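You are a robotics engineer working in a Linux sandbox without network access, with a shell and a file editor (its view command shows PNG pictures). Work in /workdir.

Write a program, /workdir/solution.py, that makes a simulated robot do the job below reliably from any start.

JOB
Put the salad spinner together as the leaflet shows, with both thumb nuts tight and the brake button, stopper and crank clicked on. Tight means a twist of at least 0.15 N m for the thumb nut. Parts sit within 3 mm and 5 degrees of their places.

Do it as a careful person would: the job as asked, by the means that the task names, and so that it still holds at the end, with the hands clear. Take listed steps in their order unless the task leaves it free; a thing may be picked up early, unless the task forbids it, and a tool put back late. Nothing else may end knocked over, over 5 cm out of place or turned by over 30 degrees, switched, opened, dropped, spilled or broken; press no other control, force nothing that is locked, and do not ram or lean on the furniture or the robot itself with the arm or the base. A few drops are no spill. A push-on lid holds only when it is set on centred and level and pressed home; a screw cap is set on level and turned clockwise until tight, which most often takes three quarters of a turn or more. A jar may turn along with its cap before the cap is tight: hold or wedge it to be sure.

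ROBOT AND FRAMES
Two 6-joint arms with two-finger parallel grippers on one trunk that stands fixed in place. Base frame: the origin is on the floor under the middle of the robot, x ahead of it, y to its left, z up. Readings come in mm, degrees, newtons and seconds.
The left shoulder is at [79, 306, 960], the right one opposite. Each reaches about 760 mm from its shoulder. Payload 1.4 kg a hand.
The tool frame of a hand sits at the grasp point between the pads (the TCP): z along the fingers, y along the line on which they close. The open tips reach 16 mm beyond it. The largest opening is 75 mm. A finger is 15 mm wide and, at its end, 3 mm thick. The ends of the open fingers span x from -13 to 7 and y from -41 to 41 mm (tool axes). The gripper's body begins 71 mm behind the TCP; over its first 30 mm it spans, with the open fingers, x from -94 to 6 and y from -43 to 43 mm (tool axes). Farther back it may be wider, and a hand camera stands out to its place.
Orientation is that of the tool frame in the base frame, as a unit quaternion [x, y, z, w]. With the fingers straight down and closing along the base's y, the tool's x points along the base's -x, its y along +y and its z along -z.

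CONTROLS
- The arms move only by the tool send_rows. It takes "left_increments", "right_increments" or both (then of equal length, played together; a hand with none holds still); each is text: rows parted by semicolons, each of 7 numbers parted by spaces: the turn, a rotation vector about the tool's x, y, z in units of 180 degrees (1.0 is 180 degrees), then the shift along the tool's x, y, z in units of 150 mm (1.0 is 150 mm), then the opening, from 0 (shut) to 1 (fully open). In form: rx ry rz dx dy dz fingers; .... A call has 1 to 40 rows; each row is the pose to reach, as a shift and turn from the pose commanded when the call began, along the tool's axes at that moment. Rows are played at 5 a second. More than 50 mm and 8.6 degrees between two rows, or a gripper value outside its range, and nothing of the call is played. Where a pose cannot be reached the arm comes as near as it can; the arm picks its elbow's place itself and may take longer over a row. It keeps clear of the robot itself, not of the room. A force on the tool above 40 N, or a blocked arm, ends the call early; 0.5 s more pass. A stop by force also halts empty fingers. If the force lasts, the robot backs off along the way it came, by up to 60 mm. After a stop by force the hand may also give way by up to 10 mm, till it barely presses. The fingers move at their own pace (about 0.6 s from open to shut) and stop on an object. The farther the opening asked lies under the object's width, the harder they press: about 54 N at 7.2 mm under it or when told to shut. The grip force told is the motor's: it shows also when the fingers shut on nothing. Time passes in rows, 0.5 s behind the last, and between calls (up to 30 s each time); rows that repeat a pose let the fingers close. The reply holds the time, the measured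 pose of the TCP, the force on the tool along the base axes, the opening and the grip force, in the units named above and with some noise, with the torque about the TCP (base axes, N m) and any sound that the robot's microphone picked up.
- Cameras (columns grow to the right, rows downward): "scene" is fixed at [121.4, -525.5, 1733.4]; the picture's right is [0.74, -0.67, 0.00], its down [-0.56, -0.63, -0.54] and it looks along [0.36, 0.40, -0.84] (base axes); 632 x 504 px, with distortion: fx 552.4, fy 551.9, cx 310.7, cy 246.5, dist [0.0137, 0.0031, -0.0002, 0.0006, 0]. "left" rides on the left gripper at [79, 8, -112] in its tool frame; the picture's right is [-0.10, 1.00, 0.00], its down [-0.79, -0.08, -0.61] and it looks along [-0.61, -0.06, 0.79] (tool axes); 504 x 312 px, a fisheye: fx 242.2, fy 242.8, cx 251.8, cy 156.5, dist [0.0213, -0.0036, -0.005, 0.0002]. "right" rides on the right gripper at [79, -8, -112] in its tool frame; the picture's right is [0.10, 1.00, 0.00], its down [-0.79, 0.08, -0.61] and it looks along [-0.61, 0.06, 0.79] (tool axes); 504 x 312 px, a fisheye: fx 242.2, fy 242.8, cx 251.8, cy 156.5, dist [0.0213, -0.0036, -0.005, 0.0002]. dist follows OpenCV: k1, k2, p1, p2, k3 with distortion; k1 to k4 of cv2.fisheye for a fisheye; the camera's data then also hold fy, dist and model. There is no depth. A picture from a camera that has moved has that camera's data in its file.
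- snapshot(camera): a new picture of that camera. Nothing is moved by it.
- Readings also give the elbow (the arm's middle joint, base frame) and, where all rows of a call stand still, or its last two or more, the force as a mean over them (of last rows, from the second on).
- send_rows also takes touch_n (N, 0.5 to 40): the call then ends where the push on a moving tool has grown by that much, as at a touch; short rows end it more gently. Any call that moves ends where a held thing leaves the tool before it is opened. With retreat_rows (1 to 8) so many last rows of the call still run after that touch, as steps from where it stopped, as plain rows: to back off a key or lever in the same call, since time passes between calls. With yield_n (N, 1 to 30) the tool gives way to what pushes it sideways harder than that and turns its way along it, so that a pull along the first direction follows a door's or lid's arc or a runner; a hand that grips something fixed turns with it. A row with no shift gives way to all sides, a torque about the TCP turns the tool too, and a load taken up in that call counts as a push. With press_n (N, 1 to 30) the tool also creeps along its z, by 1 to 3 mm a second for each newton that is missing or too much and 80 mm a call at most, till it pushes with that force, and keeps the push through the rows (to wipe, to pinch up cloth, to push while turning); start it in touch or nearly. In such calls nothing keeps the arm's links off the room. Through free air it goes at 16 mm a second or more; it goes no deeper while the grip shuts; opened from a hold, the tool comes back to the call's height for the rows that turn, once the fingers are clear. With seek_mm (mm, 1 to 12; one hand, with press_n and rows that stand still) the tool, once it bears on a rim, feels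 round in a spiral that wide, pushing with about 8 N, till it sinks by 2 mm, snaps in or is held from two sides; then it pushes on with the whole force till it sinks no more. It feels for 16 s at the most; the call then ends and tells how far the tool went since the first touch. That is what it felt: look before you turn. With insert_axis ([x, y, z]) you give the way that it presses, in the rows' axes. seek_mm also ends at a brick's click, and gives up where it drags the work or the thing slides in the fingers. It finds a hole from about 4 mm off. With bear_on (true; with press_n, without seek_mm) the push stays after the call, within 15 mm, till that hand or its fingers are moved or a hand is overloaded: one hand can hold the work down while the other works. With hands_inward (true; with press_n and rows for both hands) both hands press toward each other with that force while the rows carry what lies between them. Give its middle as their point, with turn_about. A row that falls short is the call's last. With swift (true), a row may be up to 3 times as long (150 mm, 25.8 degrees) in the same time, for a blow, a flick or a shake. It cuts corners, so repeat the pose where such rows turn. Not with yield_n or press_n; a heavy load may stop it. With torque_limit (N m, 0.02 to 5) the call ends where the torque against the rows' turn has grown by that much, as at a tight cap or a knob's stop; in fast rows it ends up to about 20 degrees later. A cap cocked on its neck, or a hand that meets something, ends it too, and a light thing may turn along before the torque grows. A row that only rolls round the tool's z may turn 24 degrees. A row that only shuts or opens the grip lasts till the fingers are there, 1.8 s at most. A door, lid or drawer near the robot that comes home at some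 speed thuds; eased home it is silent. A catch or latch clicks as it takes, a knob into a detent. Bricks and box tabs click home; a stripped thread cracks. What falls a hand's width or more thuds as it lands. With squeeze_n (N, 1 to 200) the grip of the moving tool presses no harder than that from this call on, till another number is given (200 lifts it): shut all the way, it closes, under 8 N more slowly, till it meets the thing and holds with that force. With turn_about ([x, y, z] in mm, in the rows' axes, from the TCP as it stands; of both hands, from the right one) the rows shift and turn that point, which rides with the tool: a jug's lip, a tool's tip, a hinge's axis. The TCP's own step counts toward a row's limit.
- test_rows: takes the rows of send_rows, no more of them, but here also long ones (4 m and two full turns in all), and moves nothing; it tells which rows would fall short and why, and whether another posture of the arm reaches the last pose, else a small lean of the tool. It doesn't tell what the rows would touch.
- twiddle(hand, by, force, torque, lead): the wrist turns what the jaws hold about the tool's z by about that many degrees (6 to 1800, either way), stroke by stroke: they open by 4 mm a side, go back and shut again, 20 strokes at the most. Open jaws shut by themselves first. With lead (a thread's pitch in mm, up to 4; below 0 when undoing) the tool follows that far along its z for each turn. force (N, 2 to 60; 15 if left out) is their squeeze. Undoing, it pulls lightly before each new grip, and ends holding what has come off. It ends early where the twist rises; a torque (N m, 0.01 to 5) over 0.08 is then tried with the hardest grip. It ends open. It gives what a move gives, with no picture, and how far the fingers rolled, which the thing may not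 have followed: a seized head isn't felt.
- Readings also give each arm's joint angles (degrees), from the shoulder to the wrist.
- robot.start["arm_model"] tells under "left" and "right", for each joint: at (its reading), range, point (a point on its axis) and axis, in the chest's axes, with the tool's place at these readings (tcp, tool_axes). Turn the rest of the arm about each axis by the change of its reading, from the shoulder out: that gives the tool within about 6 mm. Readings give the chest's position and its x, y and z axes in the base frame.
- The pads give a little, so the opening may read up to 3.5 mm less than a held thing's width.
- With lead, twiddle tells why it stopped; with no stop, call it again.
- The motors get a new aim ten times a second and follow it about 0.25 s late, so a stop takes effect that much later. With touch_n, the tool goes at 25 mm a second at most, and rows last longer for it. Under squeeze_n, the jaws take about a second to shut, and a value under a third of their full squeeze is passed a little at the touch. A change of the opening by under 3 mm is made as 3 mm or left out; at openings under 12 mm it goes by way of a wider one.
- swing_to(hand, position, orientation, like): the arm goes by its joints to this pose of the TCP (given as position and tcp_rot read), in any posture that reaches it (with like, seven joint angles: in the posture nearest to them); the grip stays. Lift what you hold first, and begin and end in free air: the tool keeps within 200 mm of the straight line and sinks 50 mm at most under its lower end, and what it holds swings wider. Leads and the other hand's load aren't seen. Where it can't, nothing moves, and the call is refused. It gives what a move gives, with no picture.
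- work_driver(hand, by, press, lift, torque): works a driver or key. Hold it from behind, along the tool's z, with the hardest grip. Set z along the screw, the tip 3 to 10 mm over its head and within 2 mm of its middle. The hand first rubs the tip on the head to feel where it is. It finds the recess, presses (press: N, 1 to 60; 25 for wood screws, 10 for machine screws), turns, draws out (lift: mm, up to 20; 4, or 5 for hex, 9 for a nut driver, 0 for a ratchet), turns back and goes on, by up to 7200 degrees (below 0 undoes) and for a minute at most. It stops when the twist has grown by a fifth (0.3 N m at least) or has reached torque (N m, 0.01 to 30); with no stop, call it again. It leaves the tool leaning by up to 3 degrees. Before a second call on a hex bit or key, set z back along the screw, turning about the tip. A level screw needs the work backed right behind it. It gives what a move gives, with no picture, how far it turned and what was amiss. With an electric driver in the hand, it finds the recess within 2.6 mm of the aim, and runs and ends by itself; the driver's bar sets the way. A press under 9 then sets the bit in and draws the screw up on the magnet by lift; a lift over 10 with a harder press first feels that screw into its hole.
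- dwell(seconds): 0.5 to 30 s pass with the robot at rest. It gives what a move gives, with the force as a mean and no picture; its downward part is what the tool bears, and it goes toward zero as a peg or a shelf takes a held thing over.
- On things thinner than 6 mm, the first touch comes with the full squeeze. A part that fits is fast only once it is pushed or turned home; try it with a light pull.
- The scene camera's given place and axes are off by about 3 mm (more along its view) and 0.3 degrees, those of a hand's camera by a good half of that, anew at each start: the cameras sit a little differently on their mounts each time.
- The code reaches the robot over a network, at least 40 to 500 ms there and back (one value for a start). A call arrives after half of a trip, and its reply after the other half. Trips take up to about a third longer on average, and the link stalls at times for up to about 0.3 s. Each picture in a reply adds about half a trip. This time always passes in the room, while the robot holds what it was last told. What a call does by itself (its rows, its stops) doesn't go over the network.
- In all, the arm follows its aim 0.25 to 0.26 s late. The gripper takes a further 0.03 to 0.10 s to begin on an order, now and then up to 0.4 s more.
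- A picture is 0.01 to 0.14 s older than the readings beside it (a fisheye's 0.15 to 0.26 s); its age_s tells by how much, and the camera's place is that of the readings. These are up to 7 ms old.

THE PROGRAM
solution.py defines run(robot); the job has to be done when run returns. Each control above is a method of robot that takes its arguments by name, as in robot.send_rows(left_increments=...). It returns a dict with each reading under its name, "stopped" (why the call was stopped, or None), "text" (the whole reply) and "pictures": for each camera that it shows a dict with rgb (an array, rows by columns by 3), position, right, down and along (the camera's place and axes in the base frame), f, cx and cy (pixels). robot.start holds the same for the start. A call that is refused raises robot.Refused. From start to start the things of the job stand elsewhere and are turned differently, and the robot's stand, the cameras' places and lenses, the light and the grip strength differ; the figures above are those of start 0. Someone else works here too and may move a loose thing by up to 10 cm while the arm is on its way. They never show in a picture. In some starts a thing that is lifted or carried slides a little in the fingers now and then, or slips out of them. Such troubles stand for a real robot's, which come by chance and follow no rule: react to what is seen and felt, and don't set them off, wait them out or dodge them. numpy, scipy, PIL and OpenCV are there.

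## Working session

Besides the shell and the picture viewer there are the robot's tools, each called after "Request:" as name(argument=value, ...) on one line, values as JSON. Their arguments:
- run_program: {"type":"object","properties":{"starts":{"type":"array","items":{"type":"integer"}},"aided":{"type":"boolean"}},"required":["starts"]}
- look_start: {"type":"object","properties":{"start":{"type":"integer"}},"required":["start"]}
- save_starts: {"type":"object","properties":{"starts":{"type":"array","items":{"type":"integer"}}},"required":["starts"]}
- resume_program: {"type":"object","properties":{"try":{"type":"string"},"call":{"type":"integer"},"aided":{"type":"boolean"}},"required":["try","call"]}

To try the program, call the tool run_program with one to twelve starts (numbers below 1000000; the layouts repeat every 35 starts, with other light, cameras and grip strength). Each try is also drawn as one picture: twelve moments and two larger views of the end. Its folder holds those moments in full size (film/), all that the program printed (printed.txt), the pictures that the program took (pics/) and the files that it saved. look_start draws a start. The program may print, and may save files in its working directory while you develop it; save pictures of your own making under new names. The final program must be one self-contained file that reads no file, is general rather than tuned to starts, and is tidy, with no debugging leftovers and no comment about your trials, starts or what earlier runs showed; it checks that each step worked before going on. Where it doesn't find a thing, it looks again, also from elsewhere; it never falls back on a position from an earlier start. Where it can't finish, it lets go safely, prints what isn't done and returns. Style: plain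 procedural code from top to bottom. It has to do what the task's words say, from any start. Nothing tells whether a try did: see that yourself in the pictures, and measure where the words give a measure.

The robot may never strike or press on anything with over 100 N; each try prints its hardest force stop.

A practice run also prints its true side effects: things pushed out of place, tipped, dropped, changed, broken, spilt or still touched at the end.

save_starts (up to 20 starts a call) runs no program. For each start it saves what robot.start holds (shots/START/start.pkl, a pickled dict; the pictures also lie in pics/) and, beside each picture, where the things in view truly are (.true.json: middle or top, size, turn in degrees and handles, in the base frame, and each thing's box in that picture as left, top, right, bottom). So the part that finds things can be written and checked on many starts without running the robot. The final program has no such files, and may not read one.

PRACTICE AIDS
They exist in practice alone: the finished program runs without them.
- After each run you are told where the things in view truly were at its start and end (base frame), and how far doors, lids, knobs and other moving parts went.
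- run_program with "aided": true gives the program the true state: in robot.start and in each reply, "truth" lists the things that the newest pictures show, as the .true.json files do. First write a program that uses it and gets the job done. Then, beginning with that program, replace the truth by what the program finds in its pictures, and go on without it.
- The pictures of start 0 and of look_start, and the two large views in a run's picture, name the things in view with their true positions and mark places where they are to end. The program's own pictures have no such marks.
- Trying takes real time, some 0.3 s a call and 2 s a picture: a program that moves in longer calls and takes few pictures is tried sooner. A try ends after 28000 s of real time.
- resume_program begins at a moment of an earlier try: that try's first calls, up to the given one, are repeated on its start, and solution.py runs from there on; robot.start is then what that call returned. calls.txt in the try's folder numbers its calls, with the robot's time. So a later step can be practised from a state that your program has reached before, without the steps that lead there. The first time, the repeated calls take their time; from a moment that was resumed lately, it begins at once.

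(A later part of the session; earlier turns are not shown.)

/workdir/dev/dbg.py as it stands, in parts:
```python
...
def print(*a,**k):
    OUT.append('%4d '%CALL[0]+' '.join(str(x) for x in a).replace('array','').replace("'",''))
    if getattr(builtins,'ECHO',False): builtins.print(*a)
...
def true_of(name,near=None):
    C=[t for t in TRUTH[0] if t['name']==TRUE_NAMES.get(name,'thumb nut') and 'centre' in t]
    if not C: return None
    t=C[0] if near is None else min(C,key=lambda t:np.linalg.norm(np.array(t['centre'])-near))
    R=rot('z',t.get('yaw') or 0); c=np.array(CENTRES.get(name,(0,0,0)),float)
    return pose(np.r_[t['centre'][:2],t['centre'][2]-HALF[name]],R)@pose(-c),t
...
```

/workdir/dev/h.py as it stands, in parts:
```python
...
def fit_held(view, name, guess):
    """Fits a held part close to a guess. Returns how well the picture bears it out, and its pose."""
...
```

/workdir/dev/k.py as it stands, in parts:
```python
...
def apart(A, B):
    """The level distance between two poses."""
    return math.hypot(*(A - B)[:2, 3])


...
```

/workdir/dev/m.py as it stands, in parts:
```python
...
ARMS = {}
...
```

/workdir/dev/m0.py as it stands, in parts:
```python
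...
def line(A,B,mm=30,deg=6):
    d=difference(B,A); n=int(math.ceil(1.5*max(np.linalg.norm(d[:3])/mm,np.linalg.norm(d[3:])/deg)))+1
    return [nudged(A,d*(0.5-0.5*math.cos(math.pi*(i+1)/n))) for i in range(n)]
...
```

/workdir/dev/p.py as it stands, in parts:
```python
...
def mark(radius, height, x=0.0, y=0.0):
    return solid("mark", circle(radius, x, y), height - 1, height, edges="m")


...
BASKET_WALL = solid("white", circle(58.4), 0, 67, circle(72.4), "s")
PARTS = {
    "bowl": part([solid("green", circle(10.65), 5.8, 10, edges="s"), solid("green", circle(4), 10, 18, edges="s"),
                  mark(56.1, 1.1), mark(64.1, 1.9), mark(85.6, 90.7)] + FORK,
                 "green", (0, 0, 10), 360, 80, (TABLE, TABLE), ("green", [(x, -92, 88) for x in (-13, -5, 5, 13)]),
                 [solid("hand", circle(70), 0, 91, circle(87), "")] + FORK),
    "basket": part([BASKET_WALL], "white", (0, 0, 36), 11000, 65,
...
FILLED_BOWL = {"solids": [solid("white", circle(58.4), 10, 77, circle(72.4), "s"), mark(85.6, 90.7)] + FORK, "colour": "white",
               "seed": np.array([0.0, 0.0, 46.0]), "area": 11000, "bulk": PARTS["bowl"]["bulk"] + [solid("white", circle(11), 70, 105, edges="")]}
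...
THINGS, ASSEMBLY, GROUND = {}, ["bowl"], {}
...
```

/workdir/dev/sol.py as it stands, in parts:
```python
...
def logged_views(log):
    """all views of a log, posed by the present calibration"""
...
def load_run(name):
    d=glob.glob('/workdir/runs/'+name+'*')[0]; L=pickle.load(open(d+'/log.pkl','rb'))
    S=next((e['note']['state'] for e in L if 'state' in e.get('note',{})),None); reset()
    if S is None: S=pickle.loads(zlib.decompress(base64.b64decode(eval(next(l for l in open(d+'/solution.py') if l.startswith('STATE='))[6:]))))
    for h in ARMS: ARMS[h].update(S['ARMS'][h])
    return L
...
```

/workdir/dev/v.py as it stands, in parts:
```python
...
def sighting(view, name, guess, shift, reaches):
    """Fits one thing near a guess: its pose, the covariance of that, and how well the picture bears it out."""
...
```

```bash
cd /workdir/dev; cat > t94.py <<'E'
from sol import *
import glob
OLD=[BASKET_WALL]; NEW=[BASKET_WALL,mark(float(sys.argv[1]),67)]
FO=list(FILLED_BOWL['solids']); FN=FO+[mark(float(sys.argv[1]),77)]; EMPTY=dict(PARTS['bowl'])
R={}
for d in sorted(glob.glob('/workdir/runs/04[56]_start*')):
    L=load_run(d.split('/')[-1]); tags={e['note']['tag']:k for k,e in enumerate(L) if 'tag' in e.get('note',{})}
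    a=tags['bowl']; b=tags.get('basket',190); c=min(tags.get('lid',190),b+12); line=[]
    for v in logged_views(L[:c]):
        if v['call']<=a: continue
        pre=L[v['call']]['pre']; THINGS.clear(); THINGS.update(pre['THINGS']); ASSEMBLY[:]=pre['ASSEMBLY']
        for h in ARMS: ARMS[h]['held']=None
        ARMS[v['side']]['held']=pre['held']; TRUTH[0]=v['truth']; PARTS['bowl'].update(EMPTY if v['call']<=b else FILLED_BOWL)
        kind='held' if pre['held'] and pre['held']['name']=='basket' else 'check' if 'shows_in_place' in pre['stack'] else 'filled' if v['call']>b and not pre['held'] and apart(v['tool'],THINGS['bowl'])<130 else 'look' if v['call']<b and 'basket' in THINGS and apart(v['tool'],THINGS['basket'])<130 else None
        if not kind: continue
        res=[]
        for sol,fs in ((OLD,FO),(NEW,FN)):
            PARTS['basket']['solids']=sol
            if kind=='held': q,T=fit_held(v,'basket',v['tool']@pre['held']['place']); n='basket'
            elif kind=='filled': PARTS['bowl']['solids']=fs; s=sighting(v,'bowl',THINGS['bowl'],6,(10,6,3,2,2)); q,T,n=s['quality'],s['pose'],'bowl'
            else: s=sighting(v,'basket',THINGS['basket'],3 if kind=='check' else 6,(6,4,3,2,2) if kind=='check' else (10,6,3,2,2)); q,T,n=s['quality'],s['pose'],'basket'
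            t=true_of(n)
            if t: res.append(np.r_[q,(T-t[0])[:3,3]])
        if len(res)==2: R.setdefault(kind,[]).append(res); line.append('%s %.2f>%.2f'%(kind[0],res[0][0],res[1][0]))
    print(d[-12:],' '.join(line))
for k,r in R.items():
    r=np.array(r); print(k,len(r),'old mean',r[:,0].mean(0),'sd',r[:,0].std(0),'new mean',r[:,1].mean(0),'sd',r[:,1].std(0))
E
python3 t94.py 72.4
```

```text
045_start232 l 0.86>0.89 l 0.84>0.88 l 0.84>0.89 h 0.71>0.79 h 0.79>0.86 h 0.63>0.79 c 0.87>0.92 f 0.87>0.89 f 0.90>0.88
045_start233 l 0.82>0.85 l 0.90>0.93 l 0.86>0.89 h 0.90>0.94 h 0.67>0.78 h 0.73>0.78 c 0.37>0.59 c 0.56>0.66 f 0.69>0.66 f 0.76>0.73
045_start234 l 0.89>0.91 l 0.90>0.94 l 0.89>0.93 h 0.87>0.91 h 0.59>0.78 h 0.87>0.92 c 0.85>0.91 f 0.87>0.88 f 0.82>0.89
045_start235 l 0.88>0.93 l 0.90>0.94 l 0.90>0.89 h 0.86>0.88 h 0.78>0.84 h 0.76>0.81 c 0.81>0.90 f 0.92>0.94 f 0.74>0.80
045_start236 l 0.85>0.89 l 0.90>0.94 l 0.86>0.90 h 0.84>0.88 h 0.52>0.74 h 0.64>0.77 c 0.33>0.60 c 0.23>0.48 c 0.43>0.66 f 0.65>0.68 f 0.63>0.69
045_start237 l 0.18>0.35 l 0.09>0.31 l 0.26>0.37 l 0.90>0.92 l 0.84>0.90 l 0.86>0.92 h 0.78>0.85 h 0.61>0.73 h 0.64>0.78 c 0.79>0.86 f 0.67>0.73 f 0.76>0.81
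045_start238 l 0.90>0.91 l 0.91>0.94 l 0.87>0.90 h 0.84>0.86 h 0.84>0.90 h 0.74>0.81 c 0.76>0.85 f 0.84>0.85 f 0.63>0.68
045_start239 l 0.91>0.94 l 0.91>0.95 l 0.88>0.93 h 0.88>0.91 h 0.67>0.82 h 0.74>0.86 c 0.62>0.78 f 0.69>0.72 f 0.76>0.82
045_start240 l 0.89>0.92 l 0.91>0.95 l 0.90>0.94 h 0.87>0.89 h 0.62>0.79 h 0.87>0.92 c 0.78>0.87 f 0.88>0.86 f 0.75>0.78
045_start241 l 0.63>0.68 l 0.54>0.71 l 0.66>0.76 h 0.63>0.72 h 0.55>0.62 h 0.64>0.78 c 0.55>0.74 f 0.77>0.80 f 0.75>0.82
045_start242 l 0.86>0.90 l 0.85>0.86 l 0.83>0.88 h 0.80>0.85 h 0.69>0.82 h 0.69>0.80 c 0.69>0.81 f 0.71>0.68 f 0.79>0.78
045_start243 l 0.90>0.92 l 0.87>0.90 l 0.87>0.90 h 0.79>0.84 h 0.65>0.80 h 0.90>0.94 c 0.77>0.83 f 0.75>0.82 f 0.90>0.94
046_start244 l 0.83>0.87 l 0.82>0.87 l 0.82>0.86 h 0.68>0.76 h 0.70>0.81 h 0.67>0.78 c 0.86>0.91 f 0.90>0.92 f 0.75>0.79
046_start245 l 0.88>0.90 l 0.89>0.93 l 0.77>0.84 h 0.69>0.81 h 0.71>0.84 h 0.54>0.74 c 0.84>0.91 f 0.89>0.89 f 0.85>0.92
046_start246 l 0.89>0.94 l 0.90>0.94 l 0.86>0.88 h 0.83>0.88 h 0.90>0.94 h 0.90>0.94 c 0.85>0.89 f 0.77>0.80 f 0.87>0.90
046_start247 l 0.87>0.88 l 0.81>0.90 l 0.83>0.87 h 0.74>0.80 h 0.74>0.84 h 0.78>0.86 c 0.83>0.90 f 0.79>0.81 f 0.75>0.81
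046_start248 l 0.88>0.90 l 0.86>0.90 l 0.84>0.87 h 0.76>0.84 h 0.58>0.77 h 0.81>0.87 c 0.62>0.79 f 0.77>0.78 f 0.86>0.91
046_start249 l 0.87>0.89 l 0.84>0.91 l 0.86>0.88 h 0.80>0.81 h 0.42>0.66 h 0.37>0.66 c 0.24>0.53 c 0.17>0.43 c 0.19>0.46
046_start250 l 0.91>0.94 l 0.91>0.95 l 0.89>0.94 h 0.87>0.91 h 0.63>0.79 h 0.81>0.88 c 0.78>0.87 f 0.82>0.83 f 0.76>0.80
046_start251 l 0.83>0.87 l 0.80>0.87 l 0.82>0.89 h 0.72>0.80 h 0.70>0.82 h 0.72>0.82 c 0.78>0.83 f 0.85>0.80 f 0.79>0.84
046_start252 l 0.86>0.92 l 0.88>0.91 l 0.85>0.90 h 0.82>0.86 h 0.75>0.85 h 0.88>0.93 c 0.82>0.88 f 0.83>0.87 f 0.84>0.88
046_start253 l 0.88>0.91 l 0.91>0.92 l 0.86>0.89 h 0.78>0.79 h 0.67>0.78 h 0.68>0.83 c 0.78>0.87 f 0.92>0.93 f 0.87>0.89
046_start254 l 0.85>0.90 l 0.84>0.87 l 0.85>0.88 h 0.83>0.86 h 0.70>0.82 h 0.84>0.88 c 0.55>0.73 f 0.69>0.73 f 0.80>0.80
046_start255 l 0.77>0.85 l 0.81>0.86 l 0.81>0.87 h 0.63>0.76 h 0.71>0.84 h 0.68>0.81 c 0.86>0.90 f 0.83>0.85 f 0.78>0.81
look 75 old mean [ 0.83  1.95 -0.18 -1.94] sd [0.15 2.99 4.36 0.83] new mean [ 0.87  1.9  -0.16 -1.94] sd [0.12 3.02 4.24 0.85]
held 72 old mean [0.73 0.35 1.53 0.27] sd [0.11 0.95 1.21 1.17] new mean [0.83 0.32 1.54 0.26] sd [0.07 0.97 1.19 1.18]
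check 29 old mean [0.64 0.09 0.02 0.25] sd [0.23 0.99 0.95 1.21] new mean [ 0.77 -0.12 -0.11  0.07] sd [0.15 1.12 0.87 1.19]
filled 46 old mean [0.79 0.78 0.16 1.29] sd [0.08 1.36 1.32 1.35] new mean [0.82 0.73 0.16 1.34] sd [0.07 1.3  1.27 1.29]
```

```bash
cd /workdir/dev; ls; wc -l k.py c.py s.py f.py p.py m.py v.py g.py h.py j1.py j2.py top.py; cat j2.py
```

```text
allviews.pkl
ba.pkl
bench.py
c.py
dbg.py
drops.py
dry.py
e60.py
e71.py
e72.py
e73.py
e74.py
e80.py
e81.py
ed.py
ev.py
f.py
f_old.py
fin.sh
g.py
h.py
j1.py
j2.py
k.py
kin0.py
last.py
lay.py
layouts.pkl
lib.py
lidviews.pkl
m.py
m0.py
mk.sh
mont.py
old1
old2
old3
old4
old5
old6
old7
ov.py
p.py
pc.py
pics.py
r1.py
r2.py
r3.py
rec.py
rep.py
res.py
s.py
sa.sh
sm.py
sm2.py
sol.py
spring.pkl
st.py
survey.pkl
t1.py
t10.py
t11.py
t12.py
t13.py
t14.py
t15.py
t16.py
t17.py
t18.py
t19.py
t2.py
t20.py
t21.py
t22.py
t23.py
t24.py
t25.py
t26.py
t27.py
t28.py
t29.py
t3.py
t30.py
t31.py
t32.py
t33.py
t34.py
t35.py
t36.py
t4.py
t40.py
t41.py
t42.py
t43.py
t44.py
t45.py
t46.py
t47.py
t48.py
t49.py
t5.py
t50.py
t51.py
t52.py
t53.py
t54.py
t55.py
t56.py
t57.py
t6.py
t60.py
t61.py
t62.py
t63.py
t64.py
t65.py
t66.py
t7.py
t70.py
t71.py
t72.py
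t73.py
t74.py
t75.py
t76.py
t77.py
t78.py
t79.py
t8.py
t80.py
t81.py
t82.py
t83.py
t84.py
t85.py
t86.py
t87.py
t88.py
t9.py
t90.py
t91.py
t92.py
t93.py
t94.py
top.py
v.py
v17.pkl
x.py
x2.py
x3.py
   133 k.py
    32 c.py
   127 s.py
   119 f.py
   139 p.py
   197 m.py
   257 v.py
    89 g.py
   314 h.py
   230 j1.py
   421 j2.py
     6 top.py
  2064 total


# ---------------------------------------------------------------- putting it together

def seat(base, point, entry, turns=range(0, 360, 15), forces=(0, 2, 4), top=None, slack=3.5):
    """A part's place on its base. The two meet at the height entry over it; forces work the part down from there.

    Within slack of its place it counts as in. A part that has to click is pushed at the height top over its origin.
    """
    return {"base": base, "poses": np.array([pose(point, rot("z", turn)) for turn in turns]), "entry": entry,
            "forces": forces, "top": top, "slack": slack}


TRIED, CLICKED = set(), set()
HEXAGON = range(0, 360, 60)
SEATS = {
    "basket": seat("bowl", (0, 0, 10), 14, HEXAGON),
    "lid": seat("bowl", (0, 0, 94.3), 14, [0]),
    "pinion": seat("lid", (0, 0, 0), 10.5, HEXAGON),
    "idler gear": seat("lid", IDLER + (0,), 10),
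    "drive gear": seat("lid", DRIVE + (0,), 10, HEXAGON),
    "cover": seat("lid", (0, 0, 0), 27, [0]),
    "first nut": seat("lid", STUDS[0] + (11,), 5, forces=(0, 2, 3), slack=2.5),
    "second nut": seat("lid", STUDS[1] + (11,), 5, forces=(0, 2, 3), slack=2.5),
    "spring": seat("lid", WELL + (2,), 16, forces=(0, 1), slack=8.0),
    "button": seat("lid", WELL + (9,), 10, top=21),
    "stopper": seat("lid", PORT + (1,), 7, top=20),
    "crank": seat("lid", DRIVE + (21.5,), 10.5, HEXAGON, top=15),
}


def site_costs(sites):
    """How awkward the whole job is with the bowl at each of these poses, or turned a little from it."""
    total = np.zeros(len(sites))
    for name, place in SEATS.items():
        if name not in LARGE:
            total += np.maximum(0, 155 - np.linalg.norm((sites - THINGS[name])[:, :2, 3], axis=1)) / 2.5
        poses = place["poses"][::max(1, len(place["poses"]) // 8)]
        poses = poses if place["base"] == "bowl" else SEATS["lid"]["poses"] @ poses
        slips = np.array([pose(axes=rot("z", turn)) for turn in ((-9, 9) if len(poses) == 1 else (0,))])
        goals = (sites[:, None] @ slips)[:, :, None] @ poses
        costs = [carry_costs(hand, name, grip_options(hand, name), goals).min((2, 3), initial=80.0) for hand in ARMS]
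        total += np.min(costs, 0).max(1) * (2 if "nut" in name else 1)
    return total


def free_sites():
    """Poses for the bowl on bare table, clear of the parts and no nearer to the table's edge than they are."""
    here, points = THINGS["bowl"][:3, 3], GRID[::4, ::4].reshape(-1, 3)
    others = {name: middle_of(name, T) for name, T in THINGS.items() if name != "bowl"}
    points = [point for point in points if ground_at("room", point) > 82 and GROUND["front"] <= point[0] < here[0] + 30 and abs(point[1] - here[1]) < 130
              and all(math.dist(point[:2], other[:2]) > 108 + PARTS[name]["radius"] for name, other in others.items())]
    points = sorted(points, key=lambda point: max(math.dist(point[:2], base[:2]) for base in ARM_BASE.values()))[:14]
    return np.array([pose(np.r_[point[:2], here[2]], rot("z", turn)) for point in points + [here] for turn in range(0, 360, 15)])


def place_bowl(robot):
    """Stands the bowl where both hands can work on it, unless it is well placed as it is."""
    for _ in range(3):
        locate(robot, "bowl")
        sites = free_sites()
        costs = site_costs(np.concatenate([[THINGS["bowl"]], sites]))
        print('sites',len(sites),'now %.0f best %.0f'%(costs[0],costs.min()),THINGS['bowl'][:2,3].round(),round(bearing(THINGS['bowl'][:3,0])))  #D
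        if costs[0] < costs.min() + 15:
            return
        plan = plan_carry("bowl", sites, costs[1:] - costs.min())
        if costs[0] < costs.min() + plan["cost"] + 8:
            return
        print('  to',plan['goal'][:2,3].round(),round(bearing(plan['goal'][:3,0])))  #D
        hand = plan["hand"]
        pick(robot, "bowl", plan)
        held = ARMS[hand]["held"]
        way = bowl_way(hand, held["origin"], plan["goal"], plan["hold"])
        if way is None:
            raise Trouble("the bowl can't be taken to its place")
        play(robot, hand, leading(hand, paced(hand, way, 16.0)))
        held["origin"] = plan["goal"]
        see_held(look(robot, hand))
        set_down(robot, hand, plan["goal"])


def note_base(view, base, place):
    """Notes where a base is, most exactly at a place on it. Returns whether it showed."""
    seen = sight(view, base)
    print('  base',base,seen and ('q%.2f'%seen['quality'],difference(seen['pose'],THINGS[base]).round(1),error(base,seen['pose'])))  #D
    if seen:
        note_place(base, upright(seen["pose"] @ place) @ inverse(place))
    return seen is not None


def hover(robot, hand, base, place, height):
    """Holds the part so high over its place on the base and looks at both. Returns whether the base showed."""
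    for _ in range(3):
        goal = THINGS[base] @ place
        T = raised(hand, shifted(goal @ inverse(in_hand(hand)), UP * height), 0)
        (move if apart(T, aim(hand)) < 20 else go)(robot, hand, T)
        view = look(robot, hand)
        see_held(view)
        if ARMS[hand]["held"]["name"] == "lid" or not note_base(view, base, place):
            return False
        if apart(THINGS[base] @ place, goal) < 8:
            return True
    raise Trouble("the %s doesn't stay in its place" % base)


def greatest_push(hand, T):
    """How hard the hand can push down at T before its soft joints give too far."""
    q = straight(hand, T, T)[0]
    give = difference(forward(hand, pushing(hand, q, 1.0)), forward(hand, q))
    return min(27.0, 104 / np.linalg.norm(give[:3]), 17.3 / np.linalg.norm(give[3:]))


def click_home(robot, hand, goal):
    """Pushes ever harder till the part clicks."""
    most = greatest_push(hand, goal @ inverse(in_hand(hand)))
    for force in list(np.arange(8, most - 1, 4)) + [most]:
        if "snap" not in ARMS[hand]["heard"]:
            press(robot, hand, goal, force)
    press(robot, hand, goal, 0, count=3)


def push_home(robot, name):
    """Pushes a part that stands in its place with the shut fingers. Returns whether it clicked."""
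    point, options = apply(THINGS[name], UP * SEATS[name]["top"]), []
    for hand in ARMS:
        for heading in bearing(point - ARM_BASE[hand]) + np.arange(-60, 61, 15):
            for tilt in (-6, 0, 6, 12, 18, 24, 30):
                T = grip_pose(point, hand_axes(heading, tilt))
                if joints_for(hand, T) is not None:
                    cost = reach_cost(hand, name, T) + crowding(hand, shifted(T, UP * 8), 0, ()) + (tilt / 16) ** 2
                    options.append((cost - greatest_push(hand, T), hand, inverse(THINGS[name]) @ T))
    if not options:
        raise Trouble("the %s is out of reach" % name)
    _, hand, hold = min(options, key=lambda option: option[0])
    ARMS[hand].update(opening=0.0, heard="")
    go(robot, hand, shifted(THINGS[name] @ hold, UP * 30))
    if not note_base(look(robot, hand), "lid", inverse(THINGS["lid"]) @ THINGS[name]):
        raise Trouble("the lid doesn't show")
    print('  push',name,hand,'most %.0f'%greatest_push(hand,THINGS[name]@hold))  #D
    lower(robot, hand, THINGS[name] @ hold, 3.0)
    click_home(robot, hand, THINGS[name] @ hold)
    lift(robot, hand, 45)
    return "snap" in ARMS[hand]["heard"]


# Shifts along and across the hand's heading, to try where a part sticks; and turns, to find a hexagon's fit.
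SHIFTS = [(0, 0), (0, 0), (2.5, 0), (-2.5, 0), (0, 2.2), (0, -2.2), (5, 0), (-5, 0), (3, 2.5), (-3, -2.5), (3, -2.5), (-3, 2.5)]
TURNS = [(0, 0, turn) for turn in (0, 15, -15, 30)]


def insert(robot, hand, name, place):
    """Puts the held part in its place, trying a little differently each time it sticks. Returns the place that it took."""
    spec = SEATS[name]
    base, entry = spec["base"], spec["entry"]
    tries = [shift + (0,) for shift in SHIFTS]
    if name == "pinion":
        tries = TURNS + tries[2:6] + TURNS[1:]
    for count, (along, across, turn) in enumerate(tries):
        tried, high = place @ pose(axes=rot("z", turn)), max(headroom(name), entry + 30)
        if count % 4 == 0 and not hover(robot, hand, base, tried, high) and (count or name != "lid"):
            locate(robot, base, other_hand(hand))
            hover(robot, hand, base, tried, high)
        hover(robot, hand, base, tried, entry + 14)
        goal = shifted(THINGS[base] @ tried, rot("z", bearing(aim(hand)[:3, 1]) - 90) @ (along, across, 0))
        lower(robot, hand, shifted(goal, UP * entry), 4.5)
        height = push_down(robot, hand, goal, spec["forces"])
        if name == "lid":
            rub(robot, hand, goal, 4.0, 6.0 * (height > 3))
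            height = push_down(robot, hand, goal, spec["forces"][1:])
        elif spec["top"] and height > 5:
            rub(robot, hand, goal, 1.5 + count % 2 * 1.5, 0)
            height = push_down(robot, hand, goal, spec["forces"][1:])
        print('  insert',name,'try',along,across,turn,'height %.1f'%height)  #D
        # Fingertips that reach below a part touch down first, and leave it the last bit to slide.
        overhang = np.clip(1 - apply(inverse(in_hand(hand)), FINGERTIPS)[:, 2].min(), 0, 3)
        if -min(6, spec["slack"] + 1 + count) < height < spec["slack"] + overhang:
            if spec["top"]:
                click_home(robot, hand, goal)
            return tried
        if name == "spring" and abs(height - 15) < 6:
            # It stands on the well's rim, whose height tells how far it is from the camera.
            line = in_hand(hand)[:3, 3] - MOUNT[hand][:3, 3]
            ARMS[hand]["held"]["place"] = shifted(in_hand(hand), line * (15 - height) / (aim(hand)[2, :3] @ line))
        relax(robot, hand)
        lift(robot, hand, entry + 14 - height, 6.0)
    raise Trouble("the %s won't go into its place" % name)


def shows_in_place(robot, name):
    """Whether a part that was put in is seen in its place, from one side or another."""
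    base = SEATS[name]["base"]
    for turn, tilt in ((0, 5), (45, 15), (-45, 15)):
        point = middle_of(name, THINGS[name])
        hand = "left" if point[1] > 0 else "right"
        ARMS[hand]["opening"] = 1.0
        go(robot, hand, viewpoint(hand, point, turn, tilt, 220 if name in LARGE else 180, ASSEMBLY))
        view = look(robot, hand)
        if base == "lid" and not note_base(view, base, inverse(THINGS[base]) @ THINGS[name]):
            locate(robot, base)
            continue
        seen = sighting(view, name, THINGS[name], 3, (6, 4, 3, 2, 2))
        miss = difference(seen["pose"], THINGS[name])
        print('  check',name,hand,'q%.2f'%seen['quality'],miss.round(1),relative(name))  #D
        off, askew = np.linalg.norm(miss[:3]), np.linalg.norm(miss[3:5])
        if seen["quality"] > 0.3 and off < (9 if base == "bowl" else 5) and askew < 2.5 and abs(miss[5]) < 5:
            return True
    return False


def stand_up(robot, name):
    """Turns a part upright if it has fallen over, by as much at a time as the wrist allows."""
    falls = PARTS[name]["falls"]
    for _ in range(5):
        examine(robot, name)
        if not fallen(THINGS[name]):
            return
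        lying = min(falls, key=lambda tilt: abs(tilt - tilt_of(THINGS[name])))
        choices = [(*benches(name, tilt, THINGS[name]), 15 * k) for k, tilt in enumerate(falls[lying])]
        # Where the hand can't tip it as it lies, it is first laid down elsewhere, turned to be tipped toward the robot.
        goals, costs = benches(name, lying, THINGS[name])
        near = np.linalg.norm((goals - THINGS[name])[:, :2, 3], axis=1) < 70
        choices.append((goals, costs, 60 - 20 * goals[:, 1, 1] + 30 * near))
        plan = plan_carry(name, np.concatenate([choice[0] for choice in choices]), np.concatenate([cost + more for _, cost, more in choices]))
        print('  stand up',name,'from',lying,'to %.0f'%tilt_of(plan['goal']),plan['goal'][:3,3].round())  #D
        pick(robot, name, plan)
        set_down(robot, plan["hand"], plan["goal"])
        THINGS[name] = plan["goal"]
    raise Trouble("the %s won't stand upright" % name)


def put_in(robot, name):
    """Fetches a part and puts it in its place."""
    base, poses = SEATS[name]["base"], SEATS[name]["poses"]
    bowl_open = base == "bowl" and ("lid" not in THINGS or apart(THINGS["lid"], THINGS["bowl"]) > 150)
    if bowl_open:
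        locate(robot, "bowl")
    locate(robot, name)
    if name in SIDE_GRIPS and (name in TRIED or fallen(THINGS[name])):
        stand_up(robot, name)
    TRIED.add(name)
    plan = plan_carry(name, THINGS[base] @ poses)
    hand, place = plan["hand"], inverse(THINGS[base]) @ plan["goal"]
    if name == "lid" and bowl_open:
        # The held lid hides the bowl, so the empty hand looks at it from where it will hold the lid.
        ARMS[hand]["opening"] = 1.0
        go(robot, hand, shifted(plan["goal"] @ plan["hold"], UP * 30))
        if not note_base(look(robot, hand), "bowl", np.eye(4)):
            locate(robot, "bowl", hand)
    pick(robot, name, plan)
    ARMS[hand]["heard"] = ""
    place = insert(robot, hand, name, place)
    if "snap" in ARMS[hand]["heard"]:
        CLICKED.add(name)
    release(robot, hand)
    THINGS[name] = THINGS[base] @ place
    ASSEMBLY.append(name)


def join_lid(*names):
    for name in names:
        JOINED[name] = [moved(piece, inverse(THINGS["lid"]) @ THINGS[name]) for piece in PARTS[name]["solids"]]


def fit_part(robot, name):
    """Puts a part in its place and makes sure that it is there: by its click, else by looking."""
    if name not in ASSEMBLY:
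        put_in(robot, name)
    if SEATS[name]["top"] and (name in CLICKED or push_home(robot, name)):
        join_lid(name)
    elif not shows_in_place(robot, name):
        ASSEMBLY.remove(name)
        raise Trouble("the %s doesn't show in its place" % name)
    elif SEATS[name]["top"]:
        raise Trouble("the %s didn't click" % name)
    elif name == "basket":
        PARTS["bowl"].update(FILLED_BOWL)
        ASSEMBLY.remove(name)
        del THINGS[name]
    elif name == "lid":
        locate(robot, name)
    elif name == "cover":
        join_lid("drive gear", "cover")


def plan_stroke(hand, point):
    """The longest clockwise stroke about an upright axis: its worth, the hand's tilt, and its headings."""
    best, headings = (-math.inf, 0, []), bearing(point - ARM_BASE[hand]) + np.arange(90, -91, -5)
    for tilt in (2, 10, 18, 26, 34):
        poses = np.array([grip_pose(point, hand_axes(heading, tilt)) for heading in headings])
        labels, count = ndimage.label((strain(hand, poses) < 7) & np.isfinite(strain(hand, shifted(poses, UP * 16))))
        for label in range(1, count + 1):
            best = max(best, (5 * np.sum(labels == label) - 2.5 * tilt, tilt, list(headings[labels == label])))
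    return best


def twist(hand):
    return ARMS[hand]["reply"][hand + "_ft_torque"][2]


def turn_nut(robot, hand, point, tilt, headings):
    """One stroke, pushing down so that the bowl stays put. Returns how far it turned, and whether the nut is tight."""
    arm = ARMS[hand]
    way = [straight(hand, T, T)[0] - arm["sag"] for T in (grip_pose(point, hand_axes(heading, tilt)) for heading in headings)]
    rows, done, firm = leading(hand, way), 0, 0
    while done < len(way) - 1:
        ahead = min(len(way) - 1, done + (1 if firm else 5))
        part = rows[done + 1:ahead + 1]
        play(robot, hand, [pushing(hand, q, 20 if firm else 12) for q in part + part[-1:] * 2])
        done = ahead
        print('    turn',5*done,'M',arm['reply'][hand+'_ft_torque'],'F',arm['reply'][hand+'_force'],'lag %.1f'%(read_joints(hand)-arm['command'])[5])  #D
        firm = firm + 1 if twist(hand) > 0.17 else 0
        if (firm > 1 and twist(hand) > 0.3) or (firm > 4 and twist(hand) > 0.26):
            return 5 * done, True
    return 5 * done, False


def tighten(robot, name):
    """Screws a nut down, stroke by stroke."""
    stud = SEATS[name]["poses"][0][:3, 3] * (1, 1, 0)
    tips = stud + UP * 24.5
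    hand = max(ARMS, key=lambda hand: plan_stroke(hand, apply(THINGS["lid"], tips))[0] + 10 * (hand == "right"))
    arm, turned = ARMS[hand], 0.0
    arm["opening"] = 38 / 75
    while turned < 3200:
        point = apply(THINGS["lid"], tips)
        _, tilt, headings = plan_stroke(hand, point)
        if len(headings) < 5:
            raise Trouble("the %s is out of reach" % name)
        first = hand_axes(headings[0], tilt)
        if turned == 0:
            T = grip_pose(point, first)
            go(robot, hand, raised(hand, T, T[2, 3] + 30))
        else:
            back = [hand_axes(heading, tilt) for heading in headings[::-2] if heading > last] + [first]
            back = [grip_pose(point + UP * 3, axes) for axes in back]
            play(robot, hand, leading(hand, [straight(hand, T, T)[0] - arm["sag"] for T in back]))
        note_base(look(robot, hand), "lid", pose(stud))
        if math.dist(apply(THINGS["lid"], tips), point) > 10:
            raise Trouble("the lid isn't where it was")
        print('  stroke',hand,'tilt',tilt,5*len(headings)-5,relative(name))  #D
        point = apply(THINGS["lid"], tips)
        T = grip_pose(point, first)
        if turned == 0:
            move(robot, hand, T, 8.0)
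        arrive(robot, hand, straight(hand, T, T)[0], 2.0)
        if abs(held_pose(hand)[2, 3] - T[2, 3]) > 3.5:
            lower(robot, hand, T)
        set_fingers(robot, hand, 0, 4)
        if abs(finger_gap(hand) - 24) > 4:
            raise Trouble("the %s isn't on its stud" % name)
        angle, tight = turn_nut(robot, hand, point, tilt, headings)
        turned, last = turned + angle, headings[0] - angle
        relax(robot, hand)
        set_fingers(robot, hand, 38, 3)
        if tight:
            print('  tight after',turned)  #D
            THINGS[name] = THINGS["lid"] @ pose(stud + UP * 4.8)
            join_lid(name)
            lift(robot, hand, 50)
            return locate(robot, "lid", hand)
    raise Trouble("the %s doesn't get tight" % name)


# ---------------------------------------------------------------- the job

def recover(robot):
    """After a trouble: frees the hands, and puts down what they still hold."""
    for hand, arm in ARMS.items():
        if np.linalg.norm((aim(hand) - rest_pose(hand))[:3, 3]) < 40 and not arm["stopped"] and not arm["held"]:
            continue
        relax(robot, hand)
        if arm["held"] and not in_grip(hand):
            THINGS[arm["held"]["name"]] = upright(held_pose(hand), PARTS[arm["held"]["name"]]["levels"][0])
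            arm["held"] = None
        if not arm["held"]:
            set_fingers(robot, hand, max(finger_gap(hand) + 12, 30))
        lift(robot, hand, min(45.0, CRUISE + 10 - aim(hand)[2, 3]))
        if arm["stopped"]:
            swing(robot, hand, arm["command"])
        if arm["held"]:
            set_down(robot, hand, free_spot(hand))


def persist(robot, action, *arguments):
    """Does a step, starting it afresh after a trouble. Returns whether it got done."""
    for attempt in range(8):
        try:
            if attempt:
                recover(robot)
                if "front" in GROUND and action is not clear_hands:
                    locate(robot, "lid" if "lid" in ASSEMBLY else "bowl")
            action(robot, *arguments)
            return True
        except (Trouble, robot.Refused) as trouble:
            print("trouble: %s" % trouble)
    return False


def clear_hands(robot):
    recover(robot)
    for hand in ARMS:
        park(robot, hand)


def job_steps():
    steps = [("survey the table", survey), ("find the parts", find_parts), ("place the bowl", place_bowl)]
    for name in SEATS:
        steps.append(("fit the " + name, fit_part, name))
        if "nut" in name:
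            steps.append(("tighten the " + name, tighten, name))
    return steps


def run(robot):
    ARMS.update({hand: new_arm(robot.start, hand) for hand in ARM_BASE})
    steps = job_steps()
    while steps and persist(robot, *steps[0][1:]):
        steps.pop(0)
    if not persist(robot, clear_hands):
        steps.append(("take the hands away",))
    print("not done: " + ", ".join(step[0] for step in steps) if steps else "the salad spinner is put together")
```

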